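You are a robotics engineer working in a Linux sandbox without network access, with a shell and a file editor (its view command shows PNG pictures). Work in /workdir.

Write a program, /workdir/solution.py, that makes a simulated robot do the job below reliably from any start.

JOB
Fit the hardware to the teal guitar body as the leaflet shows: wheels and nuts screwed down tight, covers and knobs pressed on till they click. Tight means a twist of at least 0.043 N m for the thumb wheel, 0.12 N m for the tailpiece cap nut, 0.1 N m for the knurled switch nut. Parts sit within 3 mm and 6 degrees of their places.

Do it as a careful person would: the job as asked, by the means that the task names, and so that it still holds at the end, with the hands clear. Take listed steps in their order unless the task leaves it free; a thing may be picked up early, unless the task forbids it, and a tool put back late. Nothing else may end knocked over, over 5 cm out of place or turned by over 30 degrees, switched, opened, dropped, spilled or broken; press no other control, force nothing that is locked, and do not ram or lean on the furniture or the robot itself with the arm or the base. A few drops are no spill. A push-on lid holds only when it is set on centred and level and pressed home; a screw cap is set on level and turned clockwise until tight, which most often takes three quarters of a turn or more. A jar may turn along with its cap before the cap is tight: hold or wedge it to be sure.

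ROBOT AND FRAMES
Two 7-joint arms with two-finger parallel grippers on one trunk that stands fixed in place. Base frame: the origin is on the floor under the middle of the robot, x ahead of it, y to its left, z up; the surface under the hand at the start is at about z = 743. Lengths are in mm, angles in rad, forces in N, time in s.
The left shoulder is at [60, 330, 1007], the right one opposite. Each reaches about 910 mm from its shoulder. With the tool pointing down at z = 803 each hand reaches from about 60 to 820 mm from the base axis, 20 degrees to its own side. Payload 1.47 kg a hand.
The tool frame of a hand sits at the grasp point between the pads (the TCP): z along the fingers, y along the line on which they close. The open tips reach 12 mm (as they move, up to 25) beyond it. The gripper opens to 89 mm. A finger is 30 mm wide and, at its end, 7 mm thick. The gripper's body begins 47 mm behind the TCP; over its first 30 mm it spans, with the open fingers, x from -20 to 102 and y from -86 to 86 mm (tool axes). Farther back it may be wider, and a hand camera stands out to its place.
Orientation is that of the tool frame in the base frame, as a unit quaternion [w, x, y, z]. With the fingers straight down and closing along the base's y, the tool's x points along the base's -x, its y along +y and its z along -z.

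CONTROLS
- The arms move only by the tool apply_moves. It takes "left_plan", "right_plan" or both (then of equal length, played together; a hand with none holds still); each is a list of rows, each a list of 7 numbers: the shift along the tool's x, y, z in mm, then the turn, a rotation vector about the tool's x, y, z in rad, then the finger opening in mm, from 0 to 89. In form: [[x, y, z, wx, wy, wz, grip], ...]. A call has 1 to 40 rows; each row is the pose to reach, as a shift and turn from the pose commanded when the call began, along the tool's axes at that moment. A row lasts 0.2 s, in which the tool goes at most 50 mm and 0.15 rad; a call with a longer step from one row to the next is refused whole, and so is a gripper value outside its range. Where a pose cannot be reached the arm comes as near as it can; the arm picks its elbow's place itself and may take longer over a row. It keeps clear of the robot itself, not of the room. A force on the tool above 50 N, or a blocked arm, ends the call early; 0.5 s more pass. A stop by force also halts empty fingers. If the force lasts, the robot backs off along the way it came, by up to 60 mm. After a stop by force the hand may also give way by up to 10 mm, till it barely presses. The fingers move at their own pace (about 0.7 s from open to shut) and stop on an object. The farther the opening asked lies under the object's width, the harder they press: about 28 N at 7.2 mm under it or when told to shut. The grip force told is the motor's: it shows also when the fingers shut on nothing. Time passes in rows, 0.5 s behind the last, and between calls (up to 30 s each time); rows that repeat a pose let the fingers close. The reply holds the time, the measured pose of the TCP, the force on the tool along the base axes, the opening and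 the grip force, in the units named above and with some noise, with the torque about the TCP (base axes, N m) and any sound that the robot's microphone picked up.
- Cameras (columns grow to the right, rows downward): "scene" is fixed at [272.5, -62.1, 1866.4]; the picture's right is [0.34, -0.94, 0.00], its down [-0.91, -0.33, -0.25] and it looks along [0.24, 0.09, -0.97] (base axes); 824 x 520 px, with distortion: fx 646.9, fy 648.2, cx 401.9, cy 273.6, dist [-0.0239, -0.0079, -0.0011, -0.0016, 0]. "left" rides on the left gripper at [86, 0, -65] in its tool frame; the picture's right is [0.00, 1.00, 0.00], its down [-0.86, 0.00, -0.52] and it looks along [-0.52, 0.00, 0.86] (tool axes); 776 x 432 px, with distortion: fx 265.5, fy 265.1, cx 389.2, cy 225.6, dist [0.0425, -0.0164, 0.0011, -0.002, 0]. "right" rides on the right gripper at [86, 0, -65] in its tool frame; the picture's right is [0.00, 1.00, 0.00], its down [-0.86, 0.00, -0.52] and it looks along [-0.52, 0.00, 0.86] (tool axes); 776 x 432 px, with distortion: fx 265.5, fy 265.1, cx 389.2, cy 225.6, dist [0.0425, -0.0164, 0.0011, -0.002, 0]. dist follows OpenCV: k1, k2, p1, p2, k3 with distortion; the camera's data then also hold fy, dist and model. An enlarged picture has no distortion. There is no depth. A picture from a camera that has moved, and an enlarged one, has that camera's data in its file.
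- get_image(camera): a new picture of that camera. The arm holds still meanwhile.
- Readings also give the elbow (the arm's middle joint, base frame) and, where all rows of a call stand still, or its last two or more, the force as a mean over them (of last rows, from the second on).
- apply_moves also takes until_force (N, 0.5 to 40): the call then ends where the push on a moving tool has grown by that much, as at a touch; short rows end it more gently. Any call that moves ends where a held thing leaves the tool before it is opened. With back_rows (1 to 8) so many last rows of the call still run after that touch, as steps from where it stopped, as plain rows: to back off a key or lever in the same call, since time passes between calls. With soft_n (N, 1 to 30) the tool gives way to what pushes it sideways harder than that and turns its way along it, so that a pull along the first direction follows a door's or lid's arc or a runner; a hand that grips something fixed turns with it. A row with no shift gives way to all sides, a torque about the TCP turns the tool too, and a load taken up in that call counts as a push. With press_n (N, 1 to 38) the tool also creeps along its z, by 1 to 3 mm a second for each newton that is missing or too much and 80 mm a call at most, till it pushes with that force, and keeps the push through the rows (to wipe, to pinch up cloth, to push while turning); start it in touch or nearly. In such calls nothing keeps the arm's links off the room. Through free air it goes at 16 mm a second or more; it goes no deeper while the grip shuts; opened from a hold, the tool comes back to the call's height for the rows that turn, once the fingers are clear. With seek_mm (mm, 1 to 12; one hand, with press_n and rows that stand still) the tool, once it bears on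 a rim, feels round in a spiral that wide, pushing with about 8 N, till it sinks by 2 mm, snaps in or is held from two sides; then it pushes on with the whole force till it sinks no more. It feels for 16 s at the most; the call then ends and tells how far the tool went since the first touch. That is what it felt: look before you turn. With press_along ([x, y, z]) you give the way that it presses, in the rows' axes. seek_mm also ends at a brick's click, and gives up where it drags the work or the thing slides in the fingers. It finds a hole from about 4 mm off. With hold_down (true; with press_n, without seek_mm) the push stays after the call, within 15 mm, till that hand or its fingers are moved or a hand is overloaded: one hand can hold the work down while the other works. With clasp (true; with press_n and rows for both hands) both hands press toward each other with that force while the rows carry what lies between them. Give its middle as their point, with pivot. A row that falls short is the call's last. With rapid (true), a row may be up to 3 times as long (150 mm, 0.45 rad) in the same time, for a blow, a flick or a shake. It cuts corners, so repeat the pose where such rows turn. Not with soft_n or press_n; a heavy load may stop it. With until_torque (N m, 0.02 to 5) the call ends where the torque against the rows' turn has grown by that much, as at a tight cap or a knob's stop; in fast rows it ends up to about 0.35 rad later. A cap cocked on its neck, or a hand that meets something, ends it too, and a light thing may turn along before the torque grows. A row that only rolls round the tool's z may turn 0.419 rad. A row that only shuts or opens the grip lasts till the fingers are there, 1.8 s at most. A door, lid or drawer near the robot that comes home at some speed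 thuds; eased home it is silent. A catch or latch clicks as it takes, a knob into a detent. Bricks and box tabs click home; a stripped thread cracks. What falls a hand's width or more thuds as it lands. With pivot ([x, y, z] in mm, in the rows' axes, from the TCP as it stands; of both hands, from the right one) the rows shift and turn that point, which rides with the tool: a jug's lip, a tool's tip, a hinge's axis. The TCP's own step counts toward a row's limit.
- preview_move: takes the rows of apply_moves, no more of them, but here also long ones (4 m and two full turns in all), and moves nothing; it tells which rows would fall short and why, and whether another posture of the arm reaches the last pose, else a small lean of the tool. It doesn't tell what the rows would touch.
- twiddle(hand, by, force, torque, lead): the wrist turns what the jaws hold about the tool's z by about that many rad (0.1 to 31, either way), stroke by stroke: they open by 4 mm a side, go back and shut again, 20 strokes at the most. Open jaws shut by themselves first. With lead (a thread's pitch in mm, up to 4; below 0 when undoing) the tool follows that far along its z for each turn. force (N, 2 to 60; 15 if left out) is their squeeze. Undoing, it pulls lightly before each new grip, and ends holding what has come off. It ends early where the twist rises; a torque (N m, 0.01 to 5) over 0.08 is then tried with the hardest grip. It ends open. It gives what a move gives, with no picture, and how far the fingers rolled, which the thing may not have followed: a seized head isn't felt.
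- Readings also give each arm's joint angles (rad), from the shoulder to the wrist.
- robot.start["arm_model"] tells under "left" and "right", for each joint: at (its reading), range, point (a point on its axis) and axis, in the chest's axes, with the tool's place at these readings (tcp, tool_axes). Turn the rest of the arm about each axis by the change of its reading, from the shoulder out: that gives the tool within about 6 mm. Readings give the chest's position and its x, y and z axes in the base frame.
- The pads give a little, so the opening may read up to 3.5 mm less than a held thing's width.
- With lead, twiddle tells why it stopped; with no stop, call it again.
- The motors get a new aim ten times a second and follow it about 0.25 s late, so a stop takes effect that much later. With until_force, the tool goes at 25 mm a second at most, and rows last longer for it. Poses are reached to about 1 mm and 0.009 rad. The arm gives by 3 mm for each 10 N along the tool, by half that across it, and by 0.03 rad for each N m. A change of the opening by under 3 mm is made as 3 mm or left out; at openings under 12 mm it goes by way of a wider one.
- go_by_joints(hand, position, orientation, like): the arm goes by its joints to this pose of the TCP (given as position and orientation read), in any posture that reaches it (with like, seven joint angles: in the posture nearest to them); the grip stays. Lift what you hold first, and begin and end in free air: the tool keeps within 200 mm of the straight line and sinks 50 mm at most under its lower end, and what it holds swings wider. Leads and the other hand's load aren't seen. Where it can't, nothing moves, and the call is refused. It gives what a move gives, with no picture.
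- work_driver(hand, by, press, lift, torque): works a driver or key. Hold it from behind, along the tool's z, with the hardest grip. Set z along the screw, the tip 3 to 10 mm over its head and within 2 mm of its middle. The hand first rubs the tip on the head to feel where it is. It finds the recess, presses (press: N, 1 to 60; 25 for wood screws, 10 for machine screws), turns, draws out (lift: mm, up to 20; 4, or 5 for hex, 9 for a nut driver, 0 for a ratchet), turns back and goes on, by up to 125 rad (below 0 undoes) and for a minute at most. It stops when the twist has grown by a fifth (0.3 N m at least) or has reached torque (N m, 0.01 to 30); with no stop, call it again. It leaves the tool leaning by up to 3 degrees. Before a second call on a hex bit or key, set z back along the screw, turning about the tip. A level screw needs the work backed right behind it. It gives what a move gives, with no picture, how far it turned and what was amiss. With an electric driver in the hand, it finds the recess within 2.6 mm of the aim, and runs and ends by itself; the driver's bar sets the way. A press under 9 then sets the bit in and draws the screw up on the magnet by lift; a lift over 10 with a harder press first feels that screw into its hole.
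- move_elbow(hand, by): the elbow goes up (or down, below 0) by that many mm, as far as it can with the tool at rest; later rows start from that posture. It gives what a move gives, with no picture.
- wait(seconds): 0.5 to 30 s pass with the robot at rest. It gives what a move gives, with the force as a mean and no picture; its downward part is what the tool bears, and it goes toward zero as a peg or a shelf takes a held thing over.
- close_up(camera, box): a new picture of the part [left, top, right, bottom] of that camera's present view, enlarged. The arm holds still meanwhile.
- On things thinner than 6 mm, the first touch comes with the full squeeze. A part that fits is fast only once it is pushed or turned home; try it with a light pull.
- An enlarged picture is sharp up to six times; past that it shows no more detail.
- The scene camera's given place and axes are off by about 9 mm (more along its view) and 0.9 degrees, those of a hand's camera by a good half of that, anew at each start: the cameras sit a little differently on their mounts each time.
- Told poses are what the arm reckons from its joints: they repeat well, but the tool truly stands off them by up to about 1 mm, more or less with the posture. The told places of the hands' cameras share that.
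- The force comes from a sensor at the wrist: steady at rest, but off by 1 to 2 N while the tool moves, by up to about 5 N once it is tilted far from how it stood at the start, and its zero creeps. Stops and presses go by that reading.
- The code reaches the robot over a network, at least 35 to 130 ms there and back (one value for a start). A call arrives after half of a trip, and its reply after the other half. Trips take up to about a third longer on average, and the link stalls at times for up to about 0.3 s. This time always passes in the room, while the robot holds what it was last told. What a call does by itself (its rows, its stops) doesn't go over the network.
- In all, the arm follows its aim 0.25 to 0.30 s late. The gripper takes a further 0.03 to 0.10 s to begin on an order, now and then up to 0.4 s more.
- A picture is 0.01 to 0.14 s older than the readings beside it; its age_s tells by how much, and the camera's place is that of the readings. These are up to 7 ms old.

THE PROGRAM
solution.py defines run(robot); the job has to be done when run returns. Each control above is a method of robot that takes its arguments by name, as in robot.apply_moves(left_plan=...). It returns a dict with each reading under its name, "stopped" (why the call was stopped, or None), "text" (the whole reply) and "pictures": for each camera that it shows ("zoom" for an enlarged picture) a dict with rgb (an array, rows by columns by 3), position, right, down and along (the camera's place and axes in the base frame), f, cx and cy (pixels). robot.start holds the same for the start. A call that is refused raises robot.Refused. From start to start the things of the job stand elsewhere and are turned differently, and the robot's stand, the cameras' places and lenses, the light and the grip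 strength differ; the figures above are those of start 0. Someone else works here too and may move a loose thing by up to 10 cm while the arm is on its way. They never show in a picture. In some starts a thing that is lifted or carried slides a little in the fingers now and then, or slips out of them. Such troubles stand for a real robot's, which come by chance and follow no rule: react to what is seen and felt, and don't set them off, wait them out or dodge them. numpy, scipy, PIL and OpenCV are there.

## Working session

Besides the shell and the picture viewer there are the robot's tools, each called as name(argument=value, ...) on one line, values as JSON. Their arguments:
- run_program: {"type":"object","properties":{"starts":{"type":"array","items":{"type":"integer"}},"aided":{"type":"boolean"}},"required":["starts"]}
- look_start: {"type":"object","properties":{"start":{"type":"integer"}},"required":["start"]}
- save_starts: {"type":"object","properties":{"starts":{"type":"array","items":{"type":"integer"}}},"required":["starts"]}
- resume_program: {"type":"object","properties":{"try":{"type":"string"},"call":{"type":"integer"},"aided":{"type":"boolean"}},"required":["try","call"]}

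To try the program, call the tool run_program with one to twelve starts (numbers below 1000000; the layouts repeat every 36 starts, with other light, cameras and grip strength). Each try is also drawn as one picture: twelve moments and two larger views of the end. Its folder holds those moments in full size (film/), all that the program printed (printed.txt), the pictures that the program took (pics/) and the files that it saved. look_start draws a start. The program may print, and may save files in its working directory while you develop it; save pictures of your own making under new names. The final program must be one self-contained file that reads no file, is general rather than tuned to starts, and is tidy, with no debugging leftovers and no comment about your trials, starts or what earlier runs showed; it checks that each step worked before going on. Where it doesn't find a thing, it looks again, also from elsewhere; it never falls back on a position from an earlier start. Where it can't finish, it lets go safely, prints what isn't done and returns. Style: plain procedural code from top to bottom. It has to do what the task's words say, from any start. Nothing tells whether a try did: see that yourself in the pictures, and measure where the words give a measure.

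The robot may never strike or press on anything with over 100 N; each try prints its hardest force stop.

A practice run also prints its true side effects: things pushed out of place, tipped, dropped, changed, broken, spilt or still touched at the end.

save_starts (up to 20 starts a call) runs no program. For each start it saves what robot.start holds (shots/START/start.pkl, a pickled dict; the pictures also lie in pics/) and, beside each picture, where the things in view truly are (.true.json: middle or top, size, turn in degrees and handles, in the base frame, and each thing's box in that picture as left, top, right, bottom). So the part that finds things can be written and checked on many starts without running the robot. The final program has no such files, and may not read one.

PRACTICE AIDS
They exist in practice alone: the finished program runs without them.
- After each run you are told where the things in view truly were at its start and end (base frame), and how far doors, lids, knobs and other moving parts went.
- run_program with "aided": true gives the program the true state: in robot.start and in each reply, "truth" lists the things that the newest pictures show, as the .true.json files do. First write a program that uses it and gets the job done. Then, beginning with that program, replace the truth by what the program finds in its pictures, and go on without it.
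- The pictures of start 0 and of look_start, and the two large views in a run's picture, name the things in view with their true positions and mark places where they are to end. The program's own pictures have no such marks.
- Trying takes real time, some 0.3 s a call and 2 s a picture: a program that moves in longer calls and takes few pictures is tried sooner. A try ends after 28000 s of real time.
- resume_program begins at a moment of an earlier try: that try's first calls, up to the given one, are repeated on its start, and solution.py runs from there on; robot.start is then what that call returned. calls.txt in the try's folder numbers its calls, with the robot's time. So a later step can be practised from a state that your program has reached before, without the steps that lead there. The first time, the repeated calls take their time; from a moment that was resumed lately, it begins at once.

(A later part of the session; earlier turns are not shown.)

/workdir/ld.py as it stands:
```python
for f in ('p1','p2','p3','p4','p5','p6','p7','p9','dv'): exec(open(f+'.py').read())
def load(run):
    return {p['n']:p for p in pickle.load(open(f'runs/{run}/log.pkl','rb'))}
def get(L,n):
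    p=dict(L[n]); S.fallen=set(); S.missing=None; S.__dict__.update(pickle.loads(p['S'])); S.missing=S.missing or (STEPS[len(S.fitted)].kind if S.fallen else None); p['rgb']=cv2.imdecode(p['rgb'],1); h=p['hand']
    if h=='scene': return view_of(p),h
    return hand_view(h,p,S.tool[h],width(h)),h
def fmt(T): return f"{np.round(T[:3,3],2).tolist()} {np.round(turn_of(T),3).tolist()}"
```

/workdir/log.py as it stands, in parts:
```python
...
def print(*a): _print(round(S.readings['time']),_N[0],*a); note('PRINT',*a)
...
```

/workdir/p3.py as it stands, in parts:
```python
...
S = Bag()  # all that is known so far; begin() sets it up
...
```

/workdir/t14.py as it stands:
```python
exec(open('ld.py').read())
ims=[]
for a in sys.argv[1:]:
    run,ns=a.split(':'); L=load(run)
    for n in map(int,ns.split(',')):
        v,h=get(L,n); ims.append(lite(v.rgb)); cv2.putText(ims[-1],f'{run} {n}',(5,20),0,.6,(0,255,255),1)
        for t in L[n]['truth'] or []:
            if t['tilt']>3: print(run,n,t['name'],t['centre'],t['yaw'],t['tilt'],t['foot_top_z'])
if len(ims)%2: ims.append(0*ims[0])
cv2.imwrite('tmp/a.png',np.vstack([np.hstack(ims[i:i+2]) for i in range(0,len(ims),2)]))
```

run_program(starts=[48,49,50,51,52,53,54,55,41,47,74,75], aided=true)

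```text
start 48: the program ran to its end; ended at 1515 s after 670 calls; force stops 0; side effects: none; picture: runs/039_start48/film.png
truly, at the start (base frame, mm): saddle bridge middle [684.0, 314.0, 746.0], turned -73.0 degrees; tailpiece middle [584.0, 226.0, 746.0], turned 6.0 degrees; switch ring middle [498.0, 251.0, 756.0], turned -88.0 degrees; soapbar pickup middle [295.0, -377.0, 751.0], turned -86.0 degrees; soapbar pickup middle [405.0, -377.0, 751.0], turned -88.0 degrees; knurled switch nut middle [499.0, 201.0, 756.0], turned -88.0 degrees; soapbar cover middle [708.0, 162.0, 747.0], turned -119.0 degrees; thumb wheel middle [359.0, 182.0, 743.0], turned 94.0 degrees; tailpiece cap nut middle [645.0, -50.0, 747.0], turned 33.0 degrees; soapbar cover middle [608.0, -383.0, 747.0], turned -57.0 degrees; thumb wheel middle [505.0, 141.0, 743.0], turned 53.0 degrees; tailpiece cap nut middle [328.0, 145.0, 747.0], turned 93.0 degrees; gold knob middle [348.0, 237.0, 747.0], turned -169.0 degrees; black knob middle [280.0, 239.0, 747.0], turned 116.0 degrees; gold knob middle [384.0, 345.0, 747.0], turned 152.0 degrees; black knob middle [316.0, 186.0, 747.0], turned 86.0 degrees
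truly, at the end (base frame, mm): saddle bridge middle [440.0, -67.0, 799.0], turned -90.0 degrees; tailpiece middle [440.0, -15.0, 794.0], turned -90.0 degrees; switch ring middle [521.0, -214.0, 786.0], turned -119.0 degrees; soapbar pickup middle [440.0, -120.0, 786.0], turned -90.0 degrees; soapbar pickup middle [439.0, -210.0, 786.0], turned -90.0 degrees; knurled switch nut middle [521.0, -214.0, 790.0], turned -129.0 degrees; soapbar cover middle [439.0, -210.0, 793.0], turned -90.0 degrees; thumb wheel middle [402.0, -67.0, 789.0], turned 114.0 degrees; tailpiece cap nut middle [480.0, -15.0, 800.0], turned -9.0 degrees; soapbar cover middle [440.0, -120.0, 793.0], turned -90.0 degrees; thumb wheel middle [476.0, -67.0, 789.0], turned 40.0 degrees; tailpiece cap nut middle [398.0, -15.0, 800.0], turned 54.0 degrees; gold knob middle [333.0, 28.0, 794.0], turned -178.0 degrees; black knob middle [321.0, -21.0, 794.0], turned 80.0 degrees; gold knob middle [334.0, -70.0, 794.0], turned 90.0 degrees; black knob middle [368.0, 66.0, 794.0], turned 71.0 degrees
1510 669 All the hardware is fitted.

start 49: the program ran to its end; ended at 1604 s after 716 calls; force stops 0; side effects: none; picture: runs/039_start49/film.png
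truly, at the start (base frame, mm): saddle bridge middle [643.0, 415.0, 746.0], turned 8.0 degrees; tailpiece middle [541.0, 469.0, 746.0], turned -117.0 degrees; switch ring middle [581.0, 339.0, 756.0], turned -89.0 degrees; soapbar pickup middle [410.0, -274.0, 751.0], turned -91.0 degrees; soapbar pickup middle [522.0, -295.0, 751.0], turned 131.0 degrees; knurled switch nut middle [582.0, 289.0, 756.0], turned -89.0 degrees; soapbar cover middle [823.0, 311.0, 747.0], turned -35.0 degrees; thumb wheel middle [366.0, 308.0, 743.0], turned 93.0 degrees; tailpiece cap nut middle [539.0, 242.0, 749.0], turned -91.0 degrees; soapbar cover middle [706.0, -272.0, 747.0], turned 112.0 degrees; thumb wheel middle [644.0, 296.0, 743.0], turned -2.0 degrees; tailpiece cap nut middle [434.0, 395.0, 747.0], turned 46.0 degrees; gold knob middle [348.0, 205.0, 747.0], turned 71.0 degrees; black knob middle [357.0, 388.0, 747.0], turned -31.0 degrees; gold knob middle [801.0, 393.0, 747.0], turned -87.0 degrees; black knob middle [721.0, 329.0, 747.0], turned -136.0 degrees
truly, at the end (base frame, mm): saddle bridge middle [540.0, 32.0, 799.0], turned -90.0 degrees; tailpiece middle [541.0, 84.0, 794.0], turned -90.0 degrees; switch ring middle [622.0, -115.0, 786.0], turned -128.0 degrees; soapbar pickup middle [541.0, -20.0, 786.0], turned -90.0 degrees; soapbar pickup middle [540.0, -110.0, 786.0], turned 90.0 degrees; knurled switch nut middle [622.0, -115.0, 790.0], turned -135.0 degrees; soapbar cover middle [540.0, -110.0, 793.0], turned -91.0 degrees; thumb wheel middle [503.0, 33.0, 789.0], turned 78.0 degrees; tailpiece cap nut middle [581.0, 84.0, 800.0], turned 165.0 degrees; soapbar cover middle [541.0, -20.0, 793.0], turned 90.0 degrees; thumb wheel middle [577.0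, 32.0, 789.0], turned -22.0 degrees; tailpiece cap nut middle [499.0, 85.0, 800.0], turned 8.0 degrees; gold knob middle [435.0, 30.0, 794.0], turned 60.0 degrees; black knob middle [422.0, 79.0, 794.0], turned -77.0 degrees; gold knob middle [433.0, 128.0, 794.0], turned -105.0 degrees; black knob middle [468.0, 166.0, 794.0], turned -165.0 degrees
1282 482 the right hand was stopped on its way: stopped in row 6 (right hand): the held thing left the tool; the commanded pose is now the measured one
1282 483 the pickup has slipped out of the fingers
1599 715 All the hardware is fitted.

start 50: the program ran to its end; ended at 1499 s after 685 calls; force stops 0; side effects: none; picture: runs/039_start50/film.png
truly, at the start (base frame, mm): saddle bridge middle [662.0, 403.0, 746.0], turned -151.0 degrees; tailpiece middle [484.0, 393.0, 746.0], turned 36.0 degrees; switch ring middle [508.0, 300.0, 756.0], turned -93.0 degrees; soapbar pickup middle [369.0, -334.0, 751.0], turned -92.0 degrees; soapbar pickup middle [510.0, -353.0, 751.0], turned -94.0 degrees; knurled switch nut middle [506.0, 250.0, 756.0], turned -93.0 degrees; soapbar cover middle [801.0, 292.0, 747.0], turned -146.0 degrees; thumb wheel middle [378.0, 215.0, 743.0], turned 71.0 degrees; tailpiece cap nut middle [565.0, 209.0, 747.0], turned -27.0 degrees; soapbar cover middle [720.0, -278.0, 747.0], turned 132.0 degrees; thumb wheel middle [694.0, 90.0, 743.0], turned -103.0 degrees; tailpiece cap nut middle [363.0, 283.0, 747.0], turned 101.0 degrees; gold knob middle [398.0, 410.0, 747.0], turned -123.0 degrees; black knob middle [336.0, 353.0, 747.0], turned 76.0 degrees; gold knob middle [597.0, 335.0, 747.0], turned -108.0 degrees; black knob middle [671.0, 216.0, 747.0],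 turned 125.0 degrees
truly, at the end (base frame, mm): saddle bridge middle [489.0, -17.0, 799.0], turned 90.0 degrees; tailpiece middle [491.0, 34.0, 794.0], turned 90.0 degrees; switch ring middle [571.0, -165.0, 786.0], turned -137.0 degrees; soapbar pickup middle [490.0, -161.0, 786.0], turned -90.0 degrees; soapbar pickup middle [490.0, -70.0, 786.0], turned -90.0 degrees; knurled switch nut middle [572.0, -164.0, 790.0], turned -132.0 degrees; soapbar cover middle [490.0, -161.0, 793.0], turned 90.0 degrees; thumb wheel middle [453.0, -17.0, 789.0], turned 59.0 degrees; tailpiece cap nut middle [449.0, 35.0, 800.0], turned -51.0 degrees; soapbar cover middle [490.0, -70.0, 793.0], turned -90.0 degrees; thumb wheel middle [527.0, -17.0, 789.0], turned 152.0 degrees; tailpiece cap nut middle [531.0, 35.0, 800.0], turned 69.0 degrees; gold knob middle [385.0, -20.0, 794.0], turned 176.0 degrees; black knob middle [372.0, 29.0, 794.0], turned 31.0 degrees; gold knob middle [383.0, 78.0, 794.0], turned -158.0 degrees; black knob middle [418.0, 116.0, 794.0], turned 87.0 degrees
1495 684 All the hardware is fitted.

start 51: the program ran to its end; ended at 1458 s after 1164 calls; force stops 0; side effects: none; picture: runs/039_start51/film.png
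truly, at the start (base frame, mm): saddle bridge middle [729.0, 229.0, 746.0], turned -171.0 degrees; tailpiece middle [680.0, 370.0, 746.0], turned -6.0 degrees; switch ring middle [531.0, 339.0, 756.0], turned -85.0 degrees; soapbar pickup middle [396.0, -278.0, 752.0], turned 169.0 degrees; soapbar pickup middle [496.0, -275.0, 751.0], turned -96.0 degrees; knurled switch nut middle [536.0, 289.0, 756.0], turned -85.0 degrees; soapbar cover middle [767.0, 366.0, 747.0], turned 171.0 degrees; thumb wheel middle [621.0, 403.0, 743.0], turned 32.0 degrees; tailpiece cap nut middle [770.0, 226.0, 747.0], turned -96.0 degrees; soapbar cover middle [645.0, -283.0, 747.0], turned 26.0 degrees; thumb wheel middle [367.0, 339.0, 743.0], turned 54.0 degrees; tailpiece cap nut middle [359.0, 297.0, 747.0], turned 146.0 degrees; gold knob middle [299.0, 78.0, 747.0], turned 92.0 degrees; black knob middle [297.0, 234.0, 747.0], turned -53.0 degrees; gold knob middle [455.0, 406.0, 747.0], turned 63.0 degrees; black knob middle [445.0, 464.0, 747.0], turned 59.0 degrees
truly, at the end (base frame, mm): saddle bridge middle [729.0, 229.0, 746.0], turned -171.0 degrees; tailpiece middle [680.0, 370.0, 746.0], turned -6.0 degrees; switch ring middle [531.0, 339.0, 756.0], turned -85.0 degrees; soapbar pickup middle [396.0, -278.0, 752.0], turned 169.0 degrees; soapbar pickup middle [496.0, -275.0, 751.0], turned -96.0 degrees; knurled switch nut middle [536.0, 289.0, 756.0], turned -85.0 degrees; soapbar cover middle [767.0, 366.0, 747.0], turned 171.0 degrees; thumb wheel middle [560.0, 308.0, 748.0], turned 85.0 degrees; tailpiece cap nut middle [770.0, 226.0, 747.0], turned -96.0 degrees; soapbar cover middle [645.0, -283.0, 747.0], turned 26.0 degrees; thumb wheel middle [453.0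, 33.0, 789.0], turned -4.0 degrees; tailpiece cap nut middle [359.0, 297.0, 747.0], turned 146.0 degrees; gold knob middle [299.0, 78.0, 747.0], turned 92.0 degrees; black knob middle [297.0, 234.0, 747.0], turned -53.0 degrees; gold knob middle [455.0, 406.0, 747.0], turned 63.0 degrees; black knob middle [445.0, 464.0, 747.0], turned 59.0 degrees
388 222 the left hand was stopped on its way: stopped in row 9 (left hand): the held thing left the tool; the commanded pose is now the measured one
389 223 the thumb wheel has slipped out of the fingers
642 439 no hand can get at the thumb wheel on its side
1445 1159 a thumb wheel is missing
1453 1163 Stopped: the thumb wheel is not to be found. Not fitted: thumb wheel, saddle bridge, tailpiece, cap nut, cap nut, switch ring, switch nut, pickup, pickup, cover, cover, black knob, gold knob, black knob, gold knob.

start 52: the program ran to its end; ended at 1582 s after 731 calls; force stops 0; side effects: none; picture: runs/039_start52/film.png
truly, at the start (base frame, mm): saddle bridge middle [543.0, 300.0, 746.0], turned -28.0 degrees; tailpiece middle [635.0, 254.0, 746.0], turned 14.0 degrees; switch ring middle [459.0, 283.0, 756.0], turned -90.0 degrees; soapbar pickup middle [454.0, -325.0, 751.0], turned -103.0 degrees; knurled switch nut middle [459.0, 233.0, 756.0], turned -90.0 degrees; soapbar cover middle [736.0, 266.0, 747.0], turned -109.0 degrees; thumb wheel middle [662.0, 86.0, 743.0], turned 140.0 degrees; tailpiece cap nut middle [293.0, 332.0, 747.0], turned -60.0 degrees; soapbar cover middle [598.0, -332.0, 747.0], turned 67.0 degrees; thumb wheel middle [603.0, 364.0, 743.0], turned -174.0 degrees; tailpiece cap nut middle [307.0, 246.0, 747.0], turned 98.0 degrees; gold knob middle [248.0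, 250.0, 747.0], turned -111.0 degrees; black knob middle [280.0, 204.0, 747.0], turned -100.0 degrees; gold knob middle [408.0, 436.0, 747.0], turned 17.0 degrees; black knob middle [355.0, 371.0, 747.0], turned 165.0 degrees; guitar body middle [440.0, -51.0, 780.0], turned -90.0 degrees
truly, at the end (base frame, mm): saddle bridge middle [439.0, -18.0, 799.0], turned -90.0 degrees; tailpiece middle [440.0, 34.0, 794.0], turned -90.0 degrees; switch ring middle [521.0, -164.0, 786.0], turned -137.0 degrees; soapbar pickup middle [440.0, -161.0, 786.0], turned -90.0 degrees; soapbar pickup middle [440.0, -70.0, 786.0], turned -90.0 degrees; knurled switch nut middle [521.0, -165.0, 790.0], turned -152.0 degrees; soapbar cover middle [440.0, -161.0, 793.0], turned -90.0 degrees; thumb wheel middle [402.0, -18.0, 789.0], turned 65.0 degrees; tailpiece cap nut middle [481.0, 34.0, 800.0], turned -148.0 degrees; soapbar cover middle [440.0, -70.0, 793.0], turned 90.0 degrees; thumb wheel middle [476.0, -18.0, 789.0], turned 129.0 degrees; tailpiece cap nut middle [399.0, 34.0, 800.0], turned 67.0 degrees; gold knob middle [334.0, -20.0, 794.0], turned -167.0 degrees; black knob middle [368.0, 115.0, 795.0], turned -107.0 degrees; gold knob middle [333.0, 78.0, 794.0], turned -43.0 degrees; black knob middle [322.0, 29.0, 794.0], turned 104.0 degrees
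379 227 the thumb wheel is not where it was
1578 730 All the hardware is fitted.

start 53: the program ran to its end; ended at 1560 s after 701 calls; force stops 0; side effects: none; picture: runs/039_start53/film.png
truly, at the start (base frame, mm): saddle bridge middle [403.0, 369.0, 746.0], turned -82.0 degrees; tailpiece middle [629.0, 268.0, 746.0], turned -1.0 degrees; switch ring middle [546.0, 287.0, 756.0], turned -97.0 degrees; soapbar pickup middle [339.0, -342.0, 751.0], turned -128.0 degrees; soapbar pickup middle [491.0, -334.0, 751.0], turned -123.0 degrees; knurled switch nut middle [540.0, 238.0, 756.0], turned -97.0 degrees; soapbar cover middle [678.0, 299.0, 747.0], turned -3.0 degrees; thumb wheel middle [736.0, 228.0, 743.0], turned 101.0 degrees; tailpiece cap nut middle [790.0, 299.0, 747.0], turned -87.0 degrees; soapbar cover middle [650.0, -339.0, 747.0], turned -98.0 degrees; thumb wheel middle [461.0, 421.0, 743.0], turned -103.0 degrees; tailpiece cap nut middle [698.0, -73.0, 747.0], turned 47.0 degrees; gold knob middle [393.0, 222.0, 747.0], turned -10.0 degrees; black knob middle [742.0, 361.0, 747.0], turned -12.0 degrees; gold knob middle [539.0, 358.0, 747.0], turned 89.0 degrees; black knob middle [345.0, 233.0, 747.0], turned -69.0 degrees
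truly, at the end (base frame, mm): saddle bridge middle [490.0, -18.0, 799.0], turned -90.0 degrees; tailpiece middle [491.0, 35.0, 794.0], turned -90.0 degrees; switch ring middle [572.0, -164.0, 786.0], turned -142.0 degrees; soapbar pickup middle [490.0, -161.0, 786.0], turned -90.0 degrees; soapbar pickup middle [490.0, -70.0, 786.0], turned -90.0 degrees; knurled switch nut middle [572.0, -164.0, 790.0], turned -136.0 degrees; soapbar cover middle [490.0, -161.0, 793.0], turned -90.0 degrees; thumb wheel middle [527.0, -17.0, 789.0], turned 72.0 degrees; tailpiece cap nut middle [531.0, 35.0, 800.0], turned -133.0 degrees; soapbar cover middle [490.0, -70.0, 793.0], turned -90.0 degrees; thumb wheel middle [453.0, -17.0, 789.0], turned -144.0 degrees; tailpiece cap nut middle [449.0, 35.0, 800.0], turned 16.0 degrees; gold knob middle [383.0, 78.0, 794.0], turned 8.0 degrees; black knob middle [418.0, 116.0, 794.0], turned -57.0 degrees; gold knob middle [385.0, -20.0, 794.0], turned 30.0 degrees; black knob middle [372.0, 29.0, 794.0], turned -77.0 degrees
1555 700 All the hardware is fitted.

start 54: the program ran to its end; ended at 1549 s after 665 calls; force stops 0; side effects: none; picture: runs/039_start54/film.png
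truly, at the start (base frame, mm): saddle bridge middle [566.0, 315.0, 746.0], turned -4.0 degrees; tailpiece middle [618.0, 254.0, 746.0], turned -3.0 degrees; switch ring middle [478.0, 292.0, 756.0], turned -84.0 degrees; soapbar pickup middle [457.0, -346.0, 751.0], turned 176.0 degrees; soapbar pickup middle [691.0, -335.0, 751.0], turned -23.0 degrees; knurled switch nut middle [483.0, 243.0, 756.0], turned -84.0 degrees; soapbar cover middle [733.0, 374.0, 747.0], turned -112.0 degrees; thumb wheel middle [775.0, 167.0, 743.0], turned 166.0 degrees; tailpiece cap nut middle [501.0, 414.0, 747.0], turned 157.0 degrees; soapbar cover middle [324.0, -342.0, 747.0], turned -5.0 degrees; thumb wheel middle [718.0, 312.0, 743.0], turned -119.0 degrees; tailpiece cap nut middle [334.0, 364.0, 747.0], turned -125.0 degrees; gold knob middle [296.0, 125.0, 747.0], turned 17.0 degrees; black knob middle [337.0, 271.0, 747.0], turned 163.0 degrees; gold knob middle [426.0, 401.0, 747.0], turned 72.0 degrees; black knob middle [701.0, 109.0, 747.0], turned -147.0 degrees
truly, at the end (base frame, mm): saddle bridge middle [490.0, -18.0, 799.0], turned -90.0 degrees; tailpiece middle [490.0, 34.0, 794.0], turned -90.0 degrees; switch ring middle [572.0, -165.0, 786.0], turned -115.0 degrees; soapbar pickup middle [490.0, -161.0, 786.0], turned 90.0 degrees; soapbar pickup middle [490.0, -70.0, 786.0], turned -90.0 degrees; knurled switch nut middle [572.0, -164.0, 790.0], turned -141.0 degrees; soapbar cover middle [490.0, -161.0, 793.0], turned -90.0 degrees; thumb wheel middle [453.0, -17.0, 789.0], turned 33.0 degrees; tailpiece cap nut middle [449.0, 35.0, 800.0], turned 97.0 degrees; soapbar cover middle [490.0, -70.0, 793.0], turned -90.0 degrees; thumb wheel middle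 [527.0, -17.0, 789.0], turned -147.0 degrees; tailpiece cap nut middle [531.0, 35.0, 800.0], turned 176.0 degrees; gold knob middle [383.0, 78.0, 794.0], turned 4.0 degrees; black knob middle [372.0, 29.0, 794.0], turned 151.0 degrees; gold knob middle [385.0, -20.0, 794.0], turned 7.0 degrees; black knob middle [418.0, 116.0, 794.0], turned 170.0 degrees
1544 664 All the hardware is fitted.

start 55: the program ran to its end; ended at 1798 s after 826 calls; force stops 0; side effects: none; picture: runs/039_start55/film.png
truly, at the start (base frame, mm): saddle bridge middle [464.0, 299.0, 746.0], turned -81.0 degrees; tailpiece middle [679.0, 218.0, 746.0], turned 12.0 degrees; switch ring middle [571.0, 237.0, 756.0], turned -90.0 degrees; soapbar pickup middle [422.0, -410.0, 751.0], turned 103.0 degrees; soapbar pickup middle [526.0, -391.0, 751.0], turned -90.0 degrees; knurled switch nut middle [571.0, 187.0, 756.0], turned -90.0 degrees; soapbar cover middle [578.0, 321.0, 747.0], turned -119.0 degrees; thumb wheel middle [729.0, 14.0, 743.0], turned 90.0 degrees; tailpiece cap nut middle [477.0, 211.0, 755.0], turned -42.0 degrees; soapbar cover middle [791.0, -306.0, 747.0], turned 95.0 degrees; thumb wheel middle [731.0, 221.0, 743.0], turned -2.0 degrees; tailpiece cap nut middle [423.0, 209.0, 747.0], turned 44.0 degrees; gold knob middle [345.0, 107.0, 747.0], turned 67.0 degrees; black knob middle [353.0, 238.0, 747.0], turned 128.0 degrees; gold knob middle [377.0, 170.0, 747.0], turned -81.0 degrees; black knob middle [627.0, 245.0, 747.0], turned -163.0 degrees
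truly, at the end (base frame, mm): saddle bridge middle [540.0, -67.0, 799.0], turned -90.0 degrees; tailpiece middle [541.0, -16.0, 794.0], turned -90.0 degrees; switch ring middle [621.0, -214.0, 786.0], turned -121.0 degrees; soapbar pickup middle [540.0, -211.0, 786.0], turned 90.0 degrees; soapbar pickup middle [540.0, -120.0, 786.0], turned -90.0 degrees; knurled switch nut middle [622.0, -214.0, 790.0], turned -113.0 degrees; soapbar cover middle [540.0, -211.0, 793.0], turned -90.0 degrees; thumb wheel middle [503.0, -67.0, 789.0], turned 76.0 degrees; tailpiece cap nut middle [581.0, -15.0, 800.0], turned -116.0 degrees; soapbar cover middle [540.0, -120.0, 793.0], turned 90.0 degrees; thumb wheel middle [577.0, -67.0, 789.0], turned 134.0 degrees; tailpiece cap nut middle [499.0, -15.0, 800.0], turned 9.0 degrees; gold knob middle [433.0, 28.0, 794.0], turned 58.0 degrees; black knob middle [422.0, -21.0, 794.0], turned 113.0 degrees; gold knob middle [435.0, -70.0, 794.0], turned -118.0 degrees; black knob middle [468.0, 66.0, 794.0], turned 166.0 degrees
588 275 the left hand was stopped on its way: stopped in row 6 (left hand): the held thing left the tool; the commanded pose is now the measured one
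589 276 the tailpiece has slipped out of the fingers
1286 487 the right hand was stopped on its way: stopped in row 6 (right hand): the held thing left the tool; the commanded pose is now the measured one
1287 488 the pickup has slipped out of the fingers
1479 615 the left hand was stopped on its way: stopped in row 9 (left hand): the held thing left the tool; the commanded pose is now the measured one
1480 616 the black knob has slipped out of the fingers
1542 653 the left hand has no free way
1793 825 All the hardware is fitted.

start 41: the program ran to its end; ended at 1682 s after 751 calls; force stops 0; side effects: none; picture: runs/039_start41/film.png
truly, at the start (base frame, mm): saddle bridge middle [634.0, 266.0, 746.0], turned -27.0 degrees; tailpiece middle [521.0, 404.0, 746.0], turned -24.0 degrees; switch ring middle [561.0, 286.0, 756.0], turned -89.0 degrees; soapbar pickup middle [425.0, -328.0, 751.0], turned 76.0 degrees; soapbar pickup middle [531.0, -331.0, 751.0], turned -91.0 degrees; knurled switch nut middle [562.0, 236.0, 756.0], turned -89.0 degrees; soapbar cover middle [749.0, 257.0, 747.0], turned 132.0 degrees; thumb wheel middle [390.0, 226.0, 743.0], turned -127.0 degrees; tailpiece cap nut middle [677.0, 345.0, 747.0], turned -37.0 degrees; soapbar cover middle [642.0, -339.0, 747.0], turned -117.0 degrees; thumb wheel middle [379.0, 267.0, 743.0], turned 22.0 degrees; tailpiece cap nut middle [772.0, 178.0, 747.0], turned 39.0 degrees; gold knob middle [429.0, 285.0, 747.0], turned 22.0 degrees; black knob middle [446.0, 360.0, 747.0], turned 63.0 degrees; gold knob middle [374.0, 345.0, 747.0], turned -156.0 degrees; black knob middle [652.0, 411.0, 747.0], turned -122.0 degrees
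truly, at the end (base frame, mm): saddle bridge middle [539.0, -17.0, 799.0], turned -90.0 degrees; tailpiece middle [540.0, 35.0, 794.0], turned -90.0 degrees; switch ring middle [622.0, -164.0, 786.0], turned -126.0 degrees; soapbar pickup middle [540.0, -161.0, 786.0], turned 90.0 degrees; soapbar pickup middle [540.0, -70.0, 786.0], turned -90.0 degrees; knurled switch nut middle [622.0, -165.0, 790.0], turned -106.0 degrees; soapbar cover middle [540.0, -161.0, 793.0], turned 90.0 degrees; thumb wheel middle [577.0, -17.0, 789.0], turned -157.0 degrees; tailpiece cap nut middle [581.0, 35.0, 800.0], turned -80.0 degrees; soapbar cover middle [540.0, -70.0, 793.0], turned -90.0 degrees; thumb wheel middle [503.0, -17.0, 789.0], turned -22.0 degrees; tailpiece cap nut middle [499.0, 35.0, 800.0], turned -5.0 degrees; gold knob middle [433.0, 78.0, 794.0], turned -2.0 degrees; black knob middle [468.0, 116.0, 794.0], turned 31.0 degrees; gold knob middle [435.0, -20.0, 794.0], turned 152.0 degrees; black knob middle [422.0, 29.0, 794.0], turned -167.0 degrees
517 277 the saddle bridge is not where it was
1398 535 the right hand was stopped on its way: stopped in row 10 (right hand): the held thing left the tool; the commanded pose is now the measured one
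1400 536 the pickup has slipped out of the fingers
1678 750 All the hardware is fitted.

start 47: the program ran to its end; ended at 1972 s after 1014 calls; force stops 0; side effects: none; picture: runs/039_start47/film.png
truly, at the start (base frame, mm): saddle bridge middle [631.0, 236.0, 746.0], turned 169.0 degrees; tailpiece middle [556.0, 232.0, 746.0], turned 20.0 degrees; switch ring middle [459.0, 242.0, 756.0], turned -102.0 degrees; soapbar pickup middle [312.0, -381.0, 751.0], turned 79.0 degrees; soapbar pickup middle [418.0, -397.0, 751.0], turned -131.0 degrees; knurled switch nut middle [449.0, 193.0, 756.0], turned -102.0 degrees; soapbar cover middle [644.0, 125.0, 747.0], turned -173.0 degrees; thumb wheel middle [393.0, 353.0, 743.0], turned 16.0 degrees; tailpiece cap nut middle [434.0, 148.0, 747.0], turned 92.0 degrees; soapbar cover middle [726.0, -347.0, 747.0], turned 62.0 degrees; thumb wheel middle [244.0, -82.0, 743.0], turned 81.0 degrees; tailpiece cap nut middle [749.0, 194.0, 747.0], turned -8.0 degrees; gold knob middle [340.0, 352.0, 747.0], turned 69.0 degrees; black knob middle [244.0, 71.0, 747.0], turned 114.0 degrees; gold knob middle [569.0, 363.0, 747.0], turned 74.0 degrees; black knob middle [308.0, 252.0, 747.0], turned 133.0 degrees
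truly, at the end (base frame, mm): saddle bridge middle [438.0, -68.0, 799.0], turned 90.0 degrees; tailpiece middle [439.0, -16.0, 794.0], turned 90.0 degrees; switch ring middle [520.0, -215.0, 786.0], turned -118.0 degrees; soapbar pickup middle [439.0, -120.0, 786.0], turned 90.0 degrees; soapbar pickup middle [439.0, -211.0, 786.0], turned -90.0 degrees; knurled switch nut middle [521.0, -215.0, 790.0], turned -154.0 degrees; soapbar cover middle [439.0, -211.0, 793.0], turned -90.0 degrees; thumb wheel middle [402.0, -67.0, 789.0], turned -43.0 degrees; tailpiece cap nut middle [480.0, -16.0, 800.0], turned 38.0 degrees; soapbar cover middle [439.0, -120.0, 793.0], turned 90.0 degrees; thumb wheel middle [476.0, -68.0, 789.0], turned 112.0 degrees; tailpiece cap nut middle [398.0, -15.0, 800.0], turned -152.0 degrees; gold knob middle [332.0, 28.0, 794.0], turned 50.0 degrees; black knob middle [321.0, -21.0, 794.0], turned 103.0 degrees; gold knob middle [334.0, -70.0, 794.0], turned 40.0 degrees; black knob middle [367.0, 66.0, 794.0], turned 118.0 degrees
628 366 the left hand was stopped on its way: stopped in row 1 (left hand): the held thing left the tool; the commanded pose is now the measured one
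629 367 the saddle bridge has slipped out of the fingers
823 515 the cap nut does not go on
1803 921 the left hand was stopped on its way: stopped in row 5 (left hand): the held thing left the tool; the commanded pose is now the measured one
1804 922 the gold knob has slipped out of the fingers
1967 1013 All the hardware is fitted.

start 74: the program ran to its end; ended at 1686 s after 787 calls; force stops 0; side effects: none; picture: runs/039_start74/film.png
truly, at the start (base frame, mm): saddle bridge middle [544.0, 213.0, 746.0], turned 1.0 degrees; tailpiece middle [671.0, 61.0, 746.0], turned 1.0 degrees; switch ring middle [458.0, 250.0, 756.0], turned -91.0 degrees; soapbar pickup middle [304.0, -396.0, 751.0], turned -82.0 degrees; soapbar pickup middle [425.0, -379.0, 751.0], turned -85.0 degrees; knurled switch nut middle [457.0, 200.0, 756.0], turned -91.0 degrees; soapbar cover middle [737.0, 158.0, 747.0], turned -15.0 degrees; thumb wheel middle [459.0, 150.0, 743.0], turned 143.0 degrees; tailpiece cap nut middle [305.0, 239.0, 747.0], turned -106.0 degrees; soapbar cover middle [610.0, -383.0, 747.0], turned -73.0 degrees; thumb wheel middle [304.0, 320.0, 743.0], turned -26.0 degrees; tailpiece cap nut middle [526.0, 369.0, 747.0], turned 137.0 degrees; gold knob middle [354.0, 309.0, 747.0], turned 84.0 degrees; black knob middle [556.0, 318.0, 747.0], turned -167.0 degrees; gold knob middle [265.0, 192.0, 747.0], turned 171.0 degrees; black knob middle [312.0, 199.0, 747.0], turned -9.0 degrees
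truly, at the end (base frame, mm): saddle bridge middle [440.0, -67.0, 799.0], turned -90.0 degrees; tailpiece middle [440.0, -15.0, 794.0], turned -90.0 degrees; switch ring middle [521.0, -214.0, 786.0], turned -93.0 degrees; soapbar pickup middle [439.0, -211.0, 786.0], turned -90.0 degrees; soapbar pickup middle [440.0, -120.0, 786.0], turned -90.0 degrees; knurled switch nut middle [521.0, -214.0, 790.0], turned -147.0 degrees; soapbar cover middle [439.0, -211.0, 793.0], turned -90.0 degrees; thumb wheel middle [476.0, -67.0, 789.0], turned 86.0 degrees; tailpiece cap nut middle [480.0, -15.0, 800.0], turned -165.0 degrees; soapbar cover middle [440.0, -120.0, 793.0], turned -90.0 degrees; thumb wheel middle [402.0, -67.0, 789.0], turned -56.0 degrees; tailpiece cap nut middle [398.0, -15.0, 800.0], turned 65.0 degrees; gold knob middle [334.0, -70.0, 794.0], turned 57.0 degrees; black knob middle [368.0, 66.0, 794.0], turned 150.0 degrees; gold knob middle [332.0, 28.0, 794.0], turned -177.0 degrees; black knob middle [321.0, -21.0, 794.0], turned -24.0 degrees
582 299 the left hand was stopped on its way: stopped in row 9 (left hand): the held thing left the tool; the commanded pose is now the measured one
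583 300 the tailpiece has slipped out of the fingers
1315 518 the right hand was stopped on its way: stopped in row 15 (right hand): the held thing left the tool; the commanded pose is now the measured one
1316 519 the pickup has slipped out of the fingers
1447 616 the left hand was stopped on its way: stopped in row 5 (left hand): the held thing left the tool; the commanded pose is now the measured one
1448 617 the cover has slipped out of the fingers
1681 786 All the hardware is fitted.

start 75: the program ran to its end; ended at 1513 s after 696 calls; force stops 0; side effects: none; picture: runs/039_start75/film.png
truly, at the start (base frame, mm): saddle bridge middle [635.0, 209.0, 746.0], turned 9.0 degrees; tailpiece middle [656.0, 323.0, 746.0], turned -21.0 degrees; switch ring middle [577.0, 238.0, 756.0], turned -85.0 degrees; soapbar pickup middle [423.0, -389.0, 751.0], turned -81.0 degrees; soapbar pickup middle [542.0, -389.0, 751.0], turned -92.0 degrees; knurled switch nut middle [582.0, 188.0, 756.0], turned -85.0 degrees; soapbar cover middle [691.0, 209.0, 747.0], turned -12.0 degrees; thumb wheel middle [401.0, 190.0, 743.0], turned -116.0 degrees; tailpiece cap nut middle [351.0, 166.0, 747.0], turned -108.0 degrees; soapbar cover middle [766.0, -402.0, 747.0], turned -65.0 degrees; thumb wheel middle [448.0, 195.0, 743.0], turned 124.0 degrees; tailpiece cap nut middle [400.0, 242.0, 747.0], turned -99.0 degrees; gold knob middle [481.0, 306.0, 747.0], turned 147.0 degrees; black knob middle [356.0, 261.0, 747.0], turned 58.0 degrees; gold knob middle [541.0, 329.0, 747.0], turned -26.0 degrees; black knob middle [368.0, 321.0, 747.0], turned 141.0 degrees
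truly, at the end (base frame, mm): saddle bridge middle [540.0, -68.0, 799.0], turned -90.0 degrees; tailpiece middle [540.0, -16.0, 794.0], turned -90.0 degrees; switch ring middle [622.0, -215.0, 786.0], turned -115.0 degrees; soapbar pickup middle [540.0, -211.0, 786.0], turned -90.0 degrees; soapbar pickup middle [540.0, -120.0, 786.0], turned -90.0 degrees; knurled switch nut middle [622.0, -215.0, 790.0], turned -92.0 degrees; soapbar cover middle [540.0, -211.0, 793.0], turned -90.0 degrees; thumb wheel middle [577.0, -68.0, 789.0], turned -146.0 degrees; tailpiece cap nut middle [581.0, -16.0, 800.0], turned 172.0 degrees; soapbar cover middle [540.0, -120.0, 793.0], turned -90.0 degrees; thumb wheel middle [503.0, -68.0, 789.0], turned 97.0 degrees; tailpiece cap nut middle [499.0, -16.0, 800.0], turned -101.0 degrees; gold knob middle [433.0, 27.0, 794.0], turned 116.0 degrees; black knob middle [422.0, -22.0, 794.0], turned 42.0 degrees; gold knob middle [435.0, -71.0, 794.0], turned -89.0 degrees; black knob middle [467.0, 65.0, 794.0], turned 107.0 degrees
581 318 the cap nut is not where it was
1508 695 All the hardware is fitted.
```

```bash
cd /workdir; ./rs 039_start51 260 | tail -60
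```

```text
   > approach thumb wheel left cost 2 pitch 0 opening 32.6 [368.0, 336.7, 740.07] [-0.0, -0.0, -0.0]
   > see_again thumb wheel change 2.42 clear 0.96 [366.2, 338.4, 739.8] [0.0, -0.0, 0.0]
   > see_again thumb wheel change 0.28 clear 0.96 [366.5, 338.3, 739.97] [-0.0, 0.0, 0.0]
   > approach thumb wheel left cost 0 pitch 0 opening 32.6 [621.9, 399.9, 740.07] [-0.0, -0.0, 0.0]
   > see_again thumb wheel change 2.85 clear 0.92 [620.6, 402.5, 739.87] [0.0, -0.0, 0.0]
   > see_again thumb wheel change 0.07 clear 0.96 [620.6, 402.5, 739.9] [-0.0, -0.0, -0.0]
PRINT the left hand was stopped on its way: stopped in row 9 (left hand): the held thing left the tool; the commanded pose is now the measured one
PRINT the thumb wheel has slipped out of the fingers
PRINT no hand can get at the thumb wheel on its side
PRINT a thumb wheel is missing
PRINT Stopped: the thumb wheel is not to be found. Not fitted: thumb wheel, saddle bridge, tailpiece, cap nut, cap nut, switch ring, switch nut, pickup, pickup, cover, cover, black knob, gold knob, black knob, gold knob.
```

```bash
cd /workdir && ./tr 039_start51 220 470 170 | cut -c1-170 | head -90; cat t39.py
```

```text
220 384.1 l pause [620.9,402.6,765.8] F [-0.1,0.3,-0.1] w 18.8 
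221 385.5 l rise [620.8,402.3,786.0] F [-0.3,0.1,-0.5] w 18.8 
222 387.9 l travel [584.5,256.9,799.6] F [-0.2,0.1,-0.3] w 10.4 r9 the held thing left the tool; the commanded pose is now the measured one
PRINT the left hand was stopped on its way: r9 the held thing left the tool; the commanded pose is now the measured one
223 388.9 l pause [584.4,257.2,799.4] F [-0.1,0.1,-0.3] w 10.4 
PRINT the thumb wheel has slipped out of the fingers
224 392.5 l travel [429.8,329.9,1269.7] F [-0.4,0.3,-0.2] w 10.4 
225 396.4 r travel [525.5,32.5,841.4] F [-1.0,0.1,0.1] w 48.8 
   > see_body True 0.89 [490.55,-20.69,785.64] [0.001,-0.001,-0.003]
   > inspect thumb wheel share 0.21 None TRUTH []
228 400.9 r travel [429.5,-330.1,1270.0] F [-0.8,-0.1,-0.1] w 48.8 
229 403.6 l travel [583.7,255.4,960.4] F [-0.4,-0.1,-0.4] w 88.8 
265 430.5 l travel [654.5,186.9,960.5] F [-0.2,0.0,-0.1] w 88.8 
297 458.2 l travel [431.1,330.0,1270.2] F [-0.3,0.4,-0.2] w 88.8 
298 463.4 r travel [747.9,-201.2,862.4] F [-0.6,-0.1,0.0] w 88.8 
300 469.7 r travel [726.4,-205.2,830.8] F [-0.8,-0.3,0.2] w 88.8 
302 475.9 r travel [740.9,-222.4,878.0] F [-0.5,-0.3,-0.1] w 88.8 
304 484.3 r travel [429.8,-330.7,1269.7] F [-1.0,0.0,-0.2] w 88.8 
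305 487.1 l travel [514.6,327.5,960.2] F [-0.2,0.4,-0.1] w 88.8 
343 520.3 l travel [270.5,225.3,821.2] F [-0.4,0.4,-0.3] w 88.8 
345 524.7 l travel [262.2,204.8,824.4] F [-0.2,0.2,-0.2] w 88.8 
347 529.2 l travel [262.2,204.4,824.3] F [-0.1,0.6,-0.3] w 88.8 
349 537.6 l travel [640.2,149.3,1010.3] F [-0.3,0.3,-0.3] w 88.8 
389 571.9 l travel [429.4,329.1,1270.1] F [-0.1,0.5,-0.1] w 88.8 
390 574.6 r travel [489.4,-165.6,1019.8] F [-0.4,-0.2,-0.1] w 88.8 
391 576.2 go_by_j r swing_elbow [490.0,-164.9,1019.8] F [-1.0,-0.2,-0.3] w 88.8 
392 580.6 r travel [746.1,-211.8,880.6] F [-0.7,-0.3,-0.2] w 88.8 
394 584.2 r travel [746.0,-212.0,882.9] F [-0.6,-0.4,-0.1] w 88.8 
396 590.8 r travel [745.5,-212.5,889.5] F [-0.7,-0.3,0.0] w 88.8 
398 597.9 r travel [429.3,-329.9,1269.8] F [-0.5,0.2,-0.1] w 88.8 
399 600.7 l travel [650.3,310.0,1010.6] F [0.0,0.4,-0.1] w 88.8 
434 632.8 l travel [561.8,308.6,826.5] F [0.1,0.6,-0.3] w 88.8 
436 637.3 l travel [561.3,308.5,826.3] F [0.2,0.4,-0.3] w 88.8 
438 641.8 l travel [561.1,308.0,826.5] F [0.1,0.6,-0.3] w 88.8 
PRINT no hand can get at the thumb wheel on its side
440 650.5 l travel [430.7,330.1,1270.2] F [-0.1,0.6,-0.1] w 88.8 
441 654.5 r travel [525.0,32.6,842.0] F [-0.8,-0.6,0.0] w 48.8 
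   > see_body True 0.88 [490.99,-21.05,785.72] [0.001,-0.001,-0.002]
   > inspect thumb wheel share 0.22 None TRUTH []
444 658.9 r travel [429.7,-330.6,1269.3] F [-0.6,0.0,0.0] w 48.8 
445 661.6 l travel [563.9,307.3,959.9] F [-0.4,0.4,-0.2] w 88.8 
# replay examine: python t39.py RUN:i,j ... ; bare RUN lists the groups
exec(open('ld.py').read()); exec(open('ds.py').read())
def groups(L):
    G=[]
    for n in [n for n in L if 'views_around' in L[n]['tag']]:
        if G and len(G[-1])<3 and n-G[-1][-1]<=3: G[-1].append(n)
        else: G.append([n])
    return G
def middle(vs):
    A=np.eye(3)*1e-3; b=A@centre_ray(vs[0],ground_map()[tuple(cells(vs[0].tool[:3,3]))]+8)
    for v in vs:
        d=unit(v.camera[:3,:3]@np.r_[(v.size/2-v.centre)/v.f,1]); P=np.eye(3)-np.outer(d,d); A=A+P; b=b+P@v.camera[:3,3]
    return np.linalg.solve(A,b)
def crop(v,im,p,half=20,px=300):
    c=project(v,p); k=v.f/norm(v.camera[:3,3]-p)*half; s=px/2/k
    return cv2.warpAffine(im,np.array([[s,0,px/2-c[0]*s],[0,s,px/2-c[1]*s]]),(px,px))
def case(L,g):
    vs=[get(L,n)[0] for n in g]; p=middle(vs); near=level((*p[:2],ground_map()[tuple(cells(p))]))
    tr=[t for n in g for t in L[n]['truth'] or [] if norm(np.array(t['centre'][:2])-p[:2])<22]
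    return vs,near,(tr[-1] if tr else None)
def judge(vs,near):
    guesses=[]
    for view in vs:
        for kind in kinds_to_tell_apart(True): guesses+=sorted(sightings(view,kind,near,20,True),key=lambda o:-o[0])[:3]
    F=sorted([settled(vs,k,T,1.5,.1) for s,k,T in guesses if s>.4],key=lambda o:-o[0]); out=[]
    for o in F:
        if not any(o[1]==q[1] and norm(o[2][:3,0]-q[2][:3,0])<.5 for q in out): out.append(o)
    return out
if __name__=='__main__':
    ims=[]
    for a in sys.argv[1:]:
        run,_,pick=a.partition(':'); L=load(run)
        for i,g in enumerate(groups(L)):
            if pick and str(i) not in pick.split(','): continue
            vs,near,t=case(L,g); print(run,i,g,t and (t['name'],t['centre'],t['tilt']))
            if not pick: continue
            F=judge(vs,near)
            for o in F[:3]: print('   joint',round(o[0],2),o[1],fmt(o[2]),[round(float(clearness(v,o[1],o[2])),2) for v in vs])
            o=F[0] if F else (0,'cap nut',near)
            row=[crop(v,draw(v,PARTS[o[1]].shape,o[2]),np.array(t['centre']) if t else apply(near,(0,0,8)),px=330,half=17) for v in vs]
            ims.append(np.hstack(row+[0*row[0]]*(3-len(row))))
    if ims:
        if len(ims)>3: ims+=[0*ims[0]]*(len(ims)%2); ims=[np.hstack(ims[i:i+2]) for i in range(0,len(ims),2)]
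        cv2.imwrite('tmp/a.png',np.vstack(ims))
```

```bash
cd /workdir && python t39.py 039_start51 2>&1 | tail -20; python - <<'E'
exec(open('ld.py').read())
L=load('039_start51')
v,h=get(L,439); print([(q.kind,round(q.clearness,2),fmt(q.pose)) for q in S.loose]); print('board',fmt(S.board))
v,h=get(L,446); print([(q.kind,round(q.clearness,2),fmt(q.pose)) for q in S.loose if 'wheel' in q.kind])
E
python t14.py 039_start51:435,437,439,230 | sort -u | head
```

```text
039_start51 0 [299, 301, 303] None
039_start51 1 [344, 346, 348] None
039_start51 2 [393, 395, 397] None
039_start51 3 [435, 437, 439] ('thumb wheel', [560.0, 308.0, 748.0], 59)
039_start51 4 [503, 505, 507] None
039_start51 5 [546, 548, 550] None
039_start51 6 [596, 598, 600] None
039_start51 7 [642] None
039_start51 8 [676, 678, 680] None
039_start51 9 [683, 685, 687] None
039_start51 10 [689, 691, 693] None
039_start51 11 [792, 794, 796] None
039_start51 12 [798, 800, 802] None
039_start51 13 [861, 863, 865] None
039_start51 14 [1056, 1058, 1060] None
039_start51 15 [1063, 1065, 1067] None
039_start51 16 [1153, 1155, 1157] None
039_start51 17 [1159] None
[('cover', np.float64(0.81), '[644.24, -284.42, 740.87] [0.007, 0.004, 2.019]'), ('pickup', np.float64(1.0), '[394.89, -280.1, 740.09] [0.018, -0.005, 1.376]'), ('pickup', np.float64(0.9), '[495.71, -276.24, 740.02] [0.0, 0.001, 3.035]'), ('gold knob', np.float64(0.95), '[299.19, 76.72, 740.04] [-0.0, -0.0, 0.0]'), ('saddle bridge', np.float64(0.91), '[729.78, 226.87, 739.91] [0.0, 0.001, 1.725]'), ('switch ring', np.float64(0.95), '[532.07, 336.38, 754.97] [-0.001, -0.0, 0.0]'), ('switch nut', np.float64(0.92), '[536.61, 286.82, 753.09] [-0.0, -0.0, -0.0]'), ('gold knob', np.float64(0.94), '[456.23, 403.18, 740.0] [0.0, 0.0, -0.0]'), ('cap nut', np.float64(1.0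), '[360.56, 295.72, 740.04] [0.0, 0.0, 0.0]'), ('black knob', np.float64(0.87), '[297.86, 232.45, 740.02] [-0.004, -0.001, 0.0]'), ('tailpiece', np.float64(0.95), '[679.78, 369.45, 739.52] [-0.001, 0.001, 1.47]'), ('cover', np.float64(0.78), '[766.7, 365.1, 739.52] [0.001, -0.0, 1.417]'), ('cap nut', np.float64(1.0), '[768.82, 225.06, 739.8] [0.0, -0.0, -0.0]'), ('black knob', np.float64(0.79), '[444.94, 463.4, 739.75] [0.0, -0.0, 0.0]')]
board [495.31, 311.03, 739.83] [0.0, 0.0, 0.094]
[]
039_start51 230 thumb wheel [560.0, 308.0, 748.0] 85.0 59 [735.0, 760.0]
039_start51 435 thumb wheel [560.0, 308.0, 748.0] 85.0 59 [735.0, 760.0]
039_start51 437 thumb wheel [560.0, 308.0, 748.0] 85.0 59 [735.0, 760.0]
039_start51 439 thumb wheel [560.0, 308.0, 748.0] 85.0 59 [735.0, 760.0]Traceback (most recent call last):
  File "/workdir/t14.py", line 10, in <module>
    cv2.imwrite('tmp/a.png',np.vstack([np.hstack(ims[i:i+2]) for i in range(0,len(ims),2)]))
                                       ~~~~~~~~~^^^^^^^^^^^^
    return _nx.concatenate(arrs, 1, dtype=dtype, casting=casting)
           ~~~~~~~~~~~~~~~^^^^^^^^^^^^^^^^^^^^^^^^^^^^^^^^^^^^^^^
ValueError: all the input array dimensions except for the concatenation axis must match exactly, but along dimension 0, the array at index 0 has size 436 and the array at index 1 has size 432
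```

View /workdir/tmp/a.png

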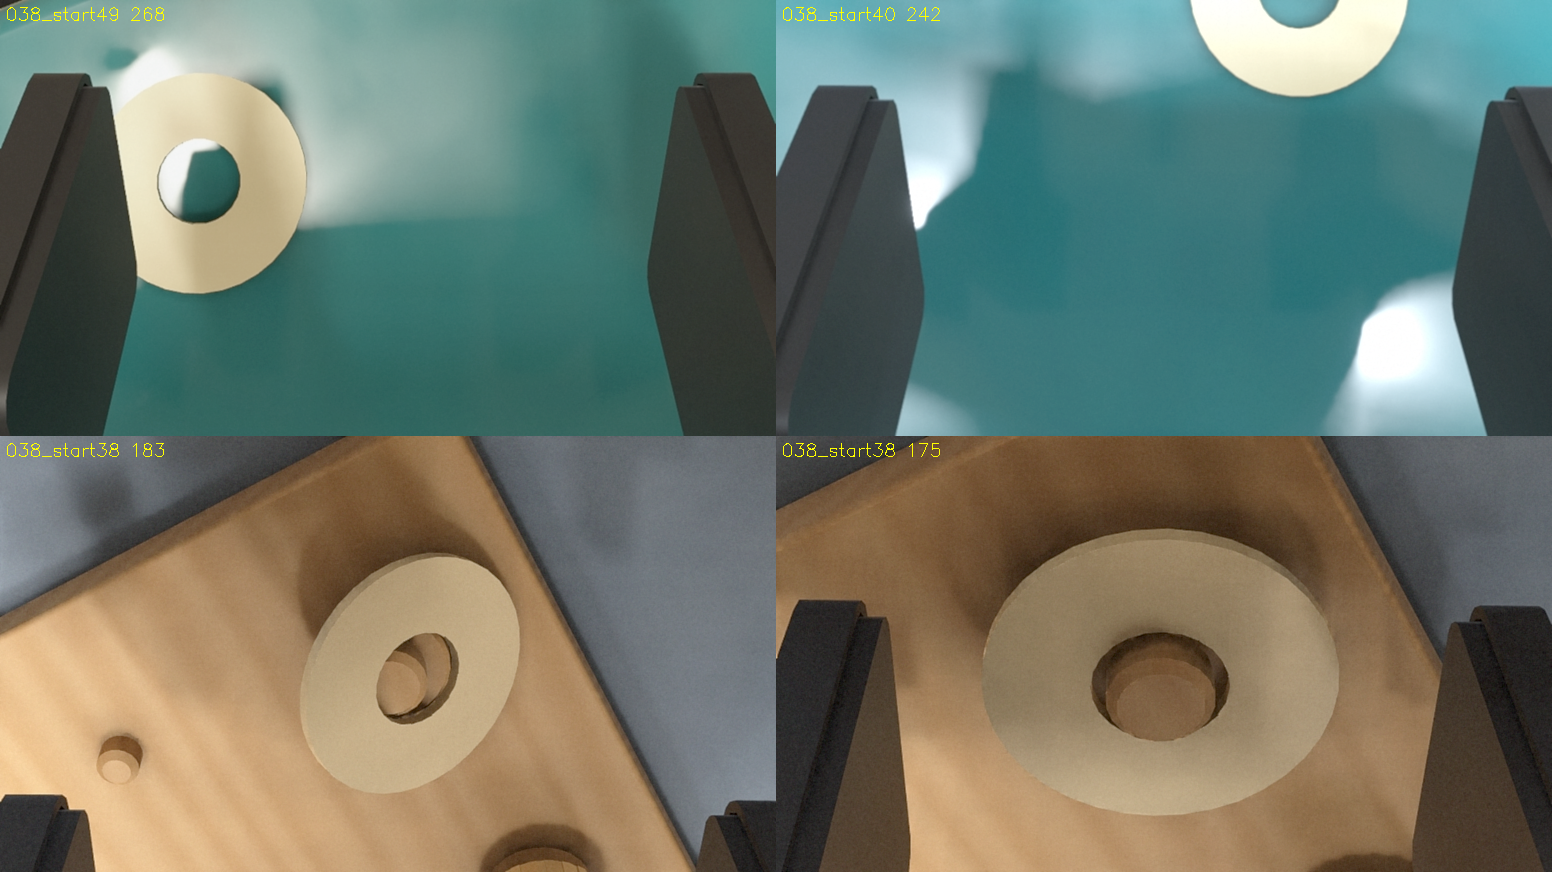

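```bash
cd /workdir && sed -i 's/ims.append(lite(v.rgb))/ims.append(lite(v.rgb)[:432,:776].copy())/' t14.py && python t14.py 039_start51:435,437,439,446 >/dev/null; cp tmp/a.png tmp/b.png; python t39.py 039_start51:3
```

```text
039_start51 3 [435, 437, 439] ('thumb wheel', [560.0, 308.0, 748.0], 59)
   joint 0.83 thumb wheel on its side [564.71, 308.05, 739.68] [0.057, -0.535, 0.116] [0.9, 0.78, 0.81]
   joint 0.44 thumb wheel [559.3, 306.7, 742.35] [-0.119, 0.428, 0.006] [0.39, 0.57, 0.36]
   joint 0.38 thumb wheel on its head [558.16, 307.5, 743.94] [0.003, 0.683, -0.001] [0.37, 0.37, 0.39]
```

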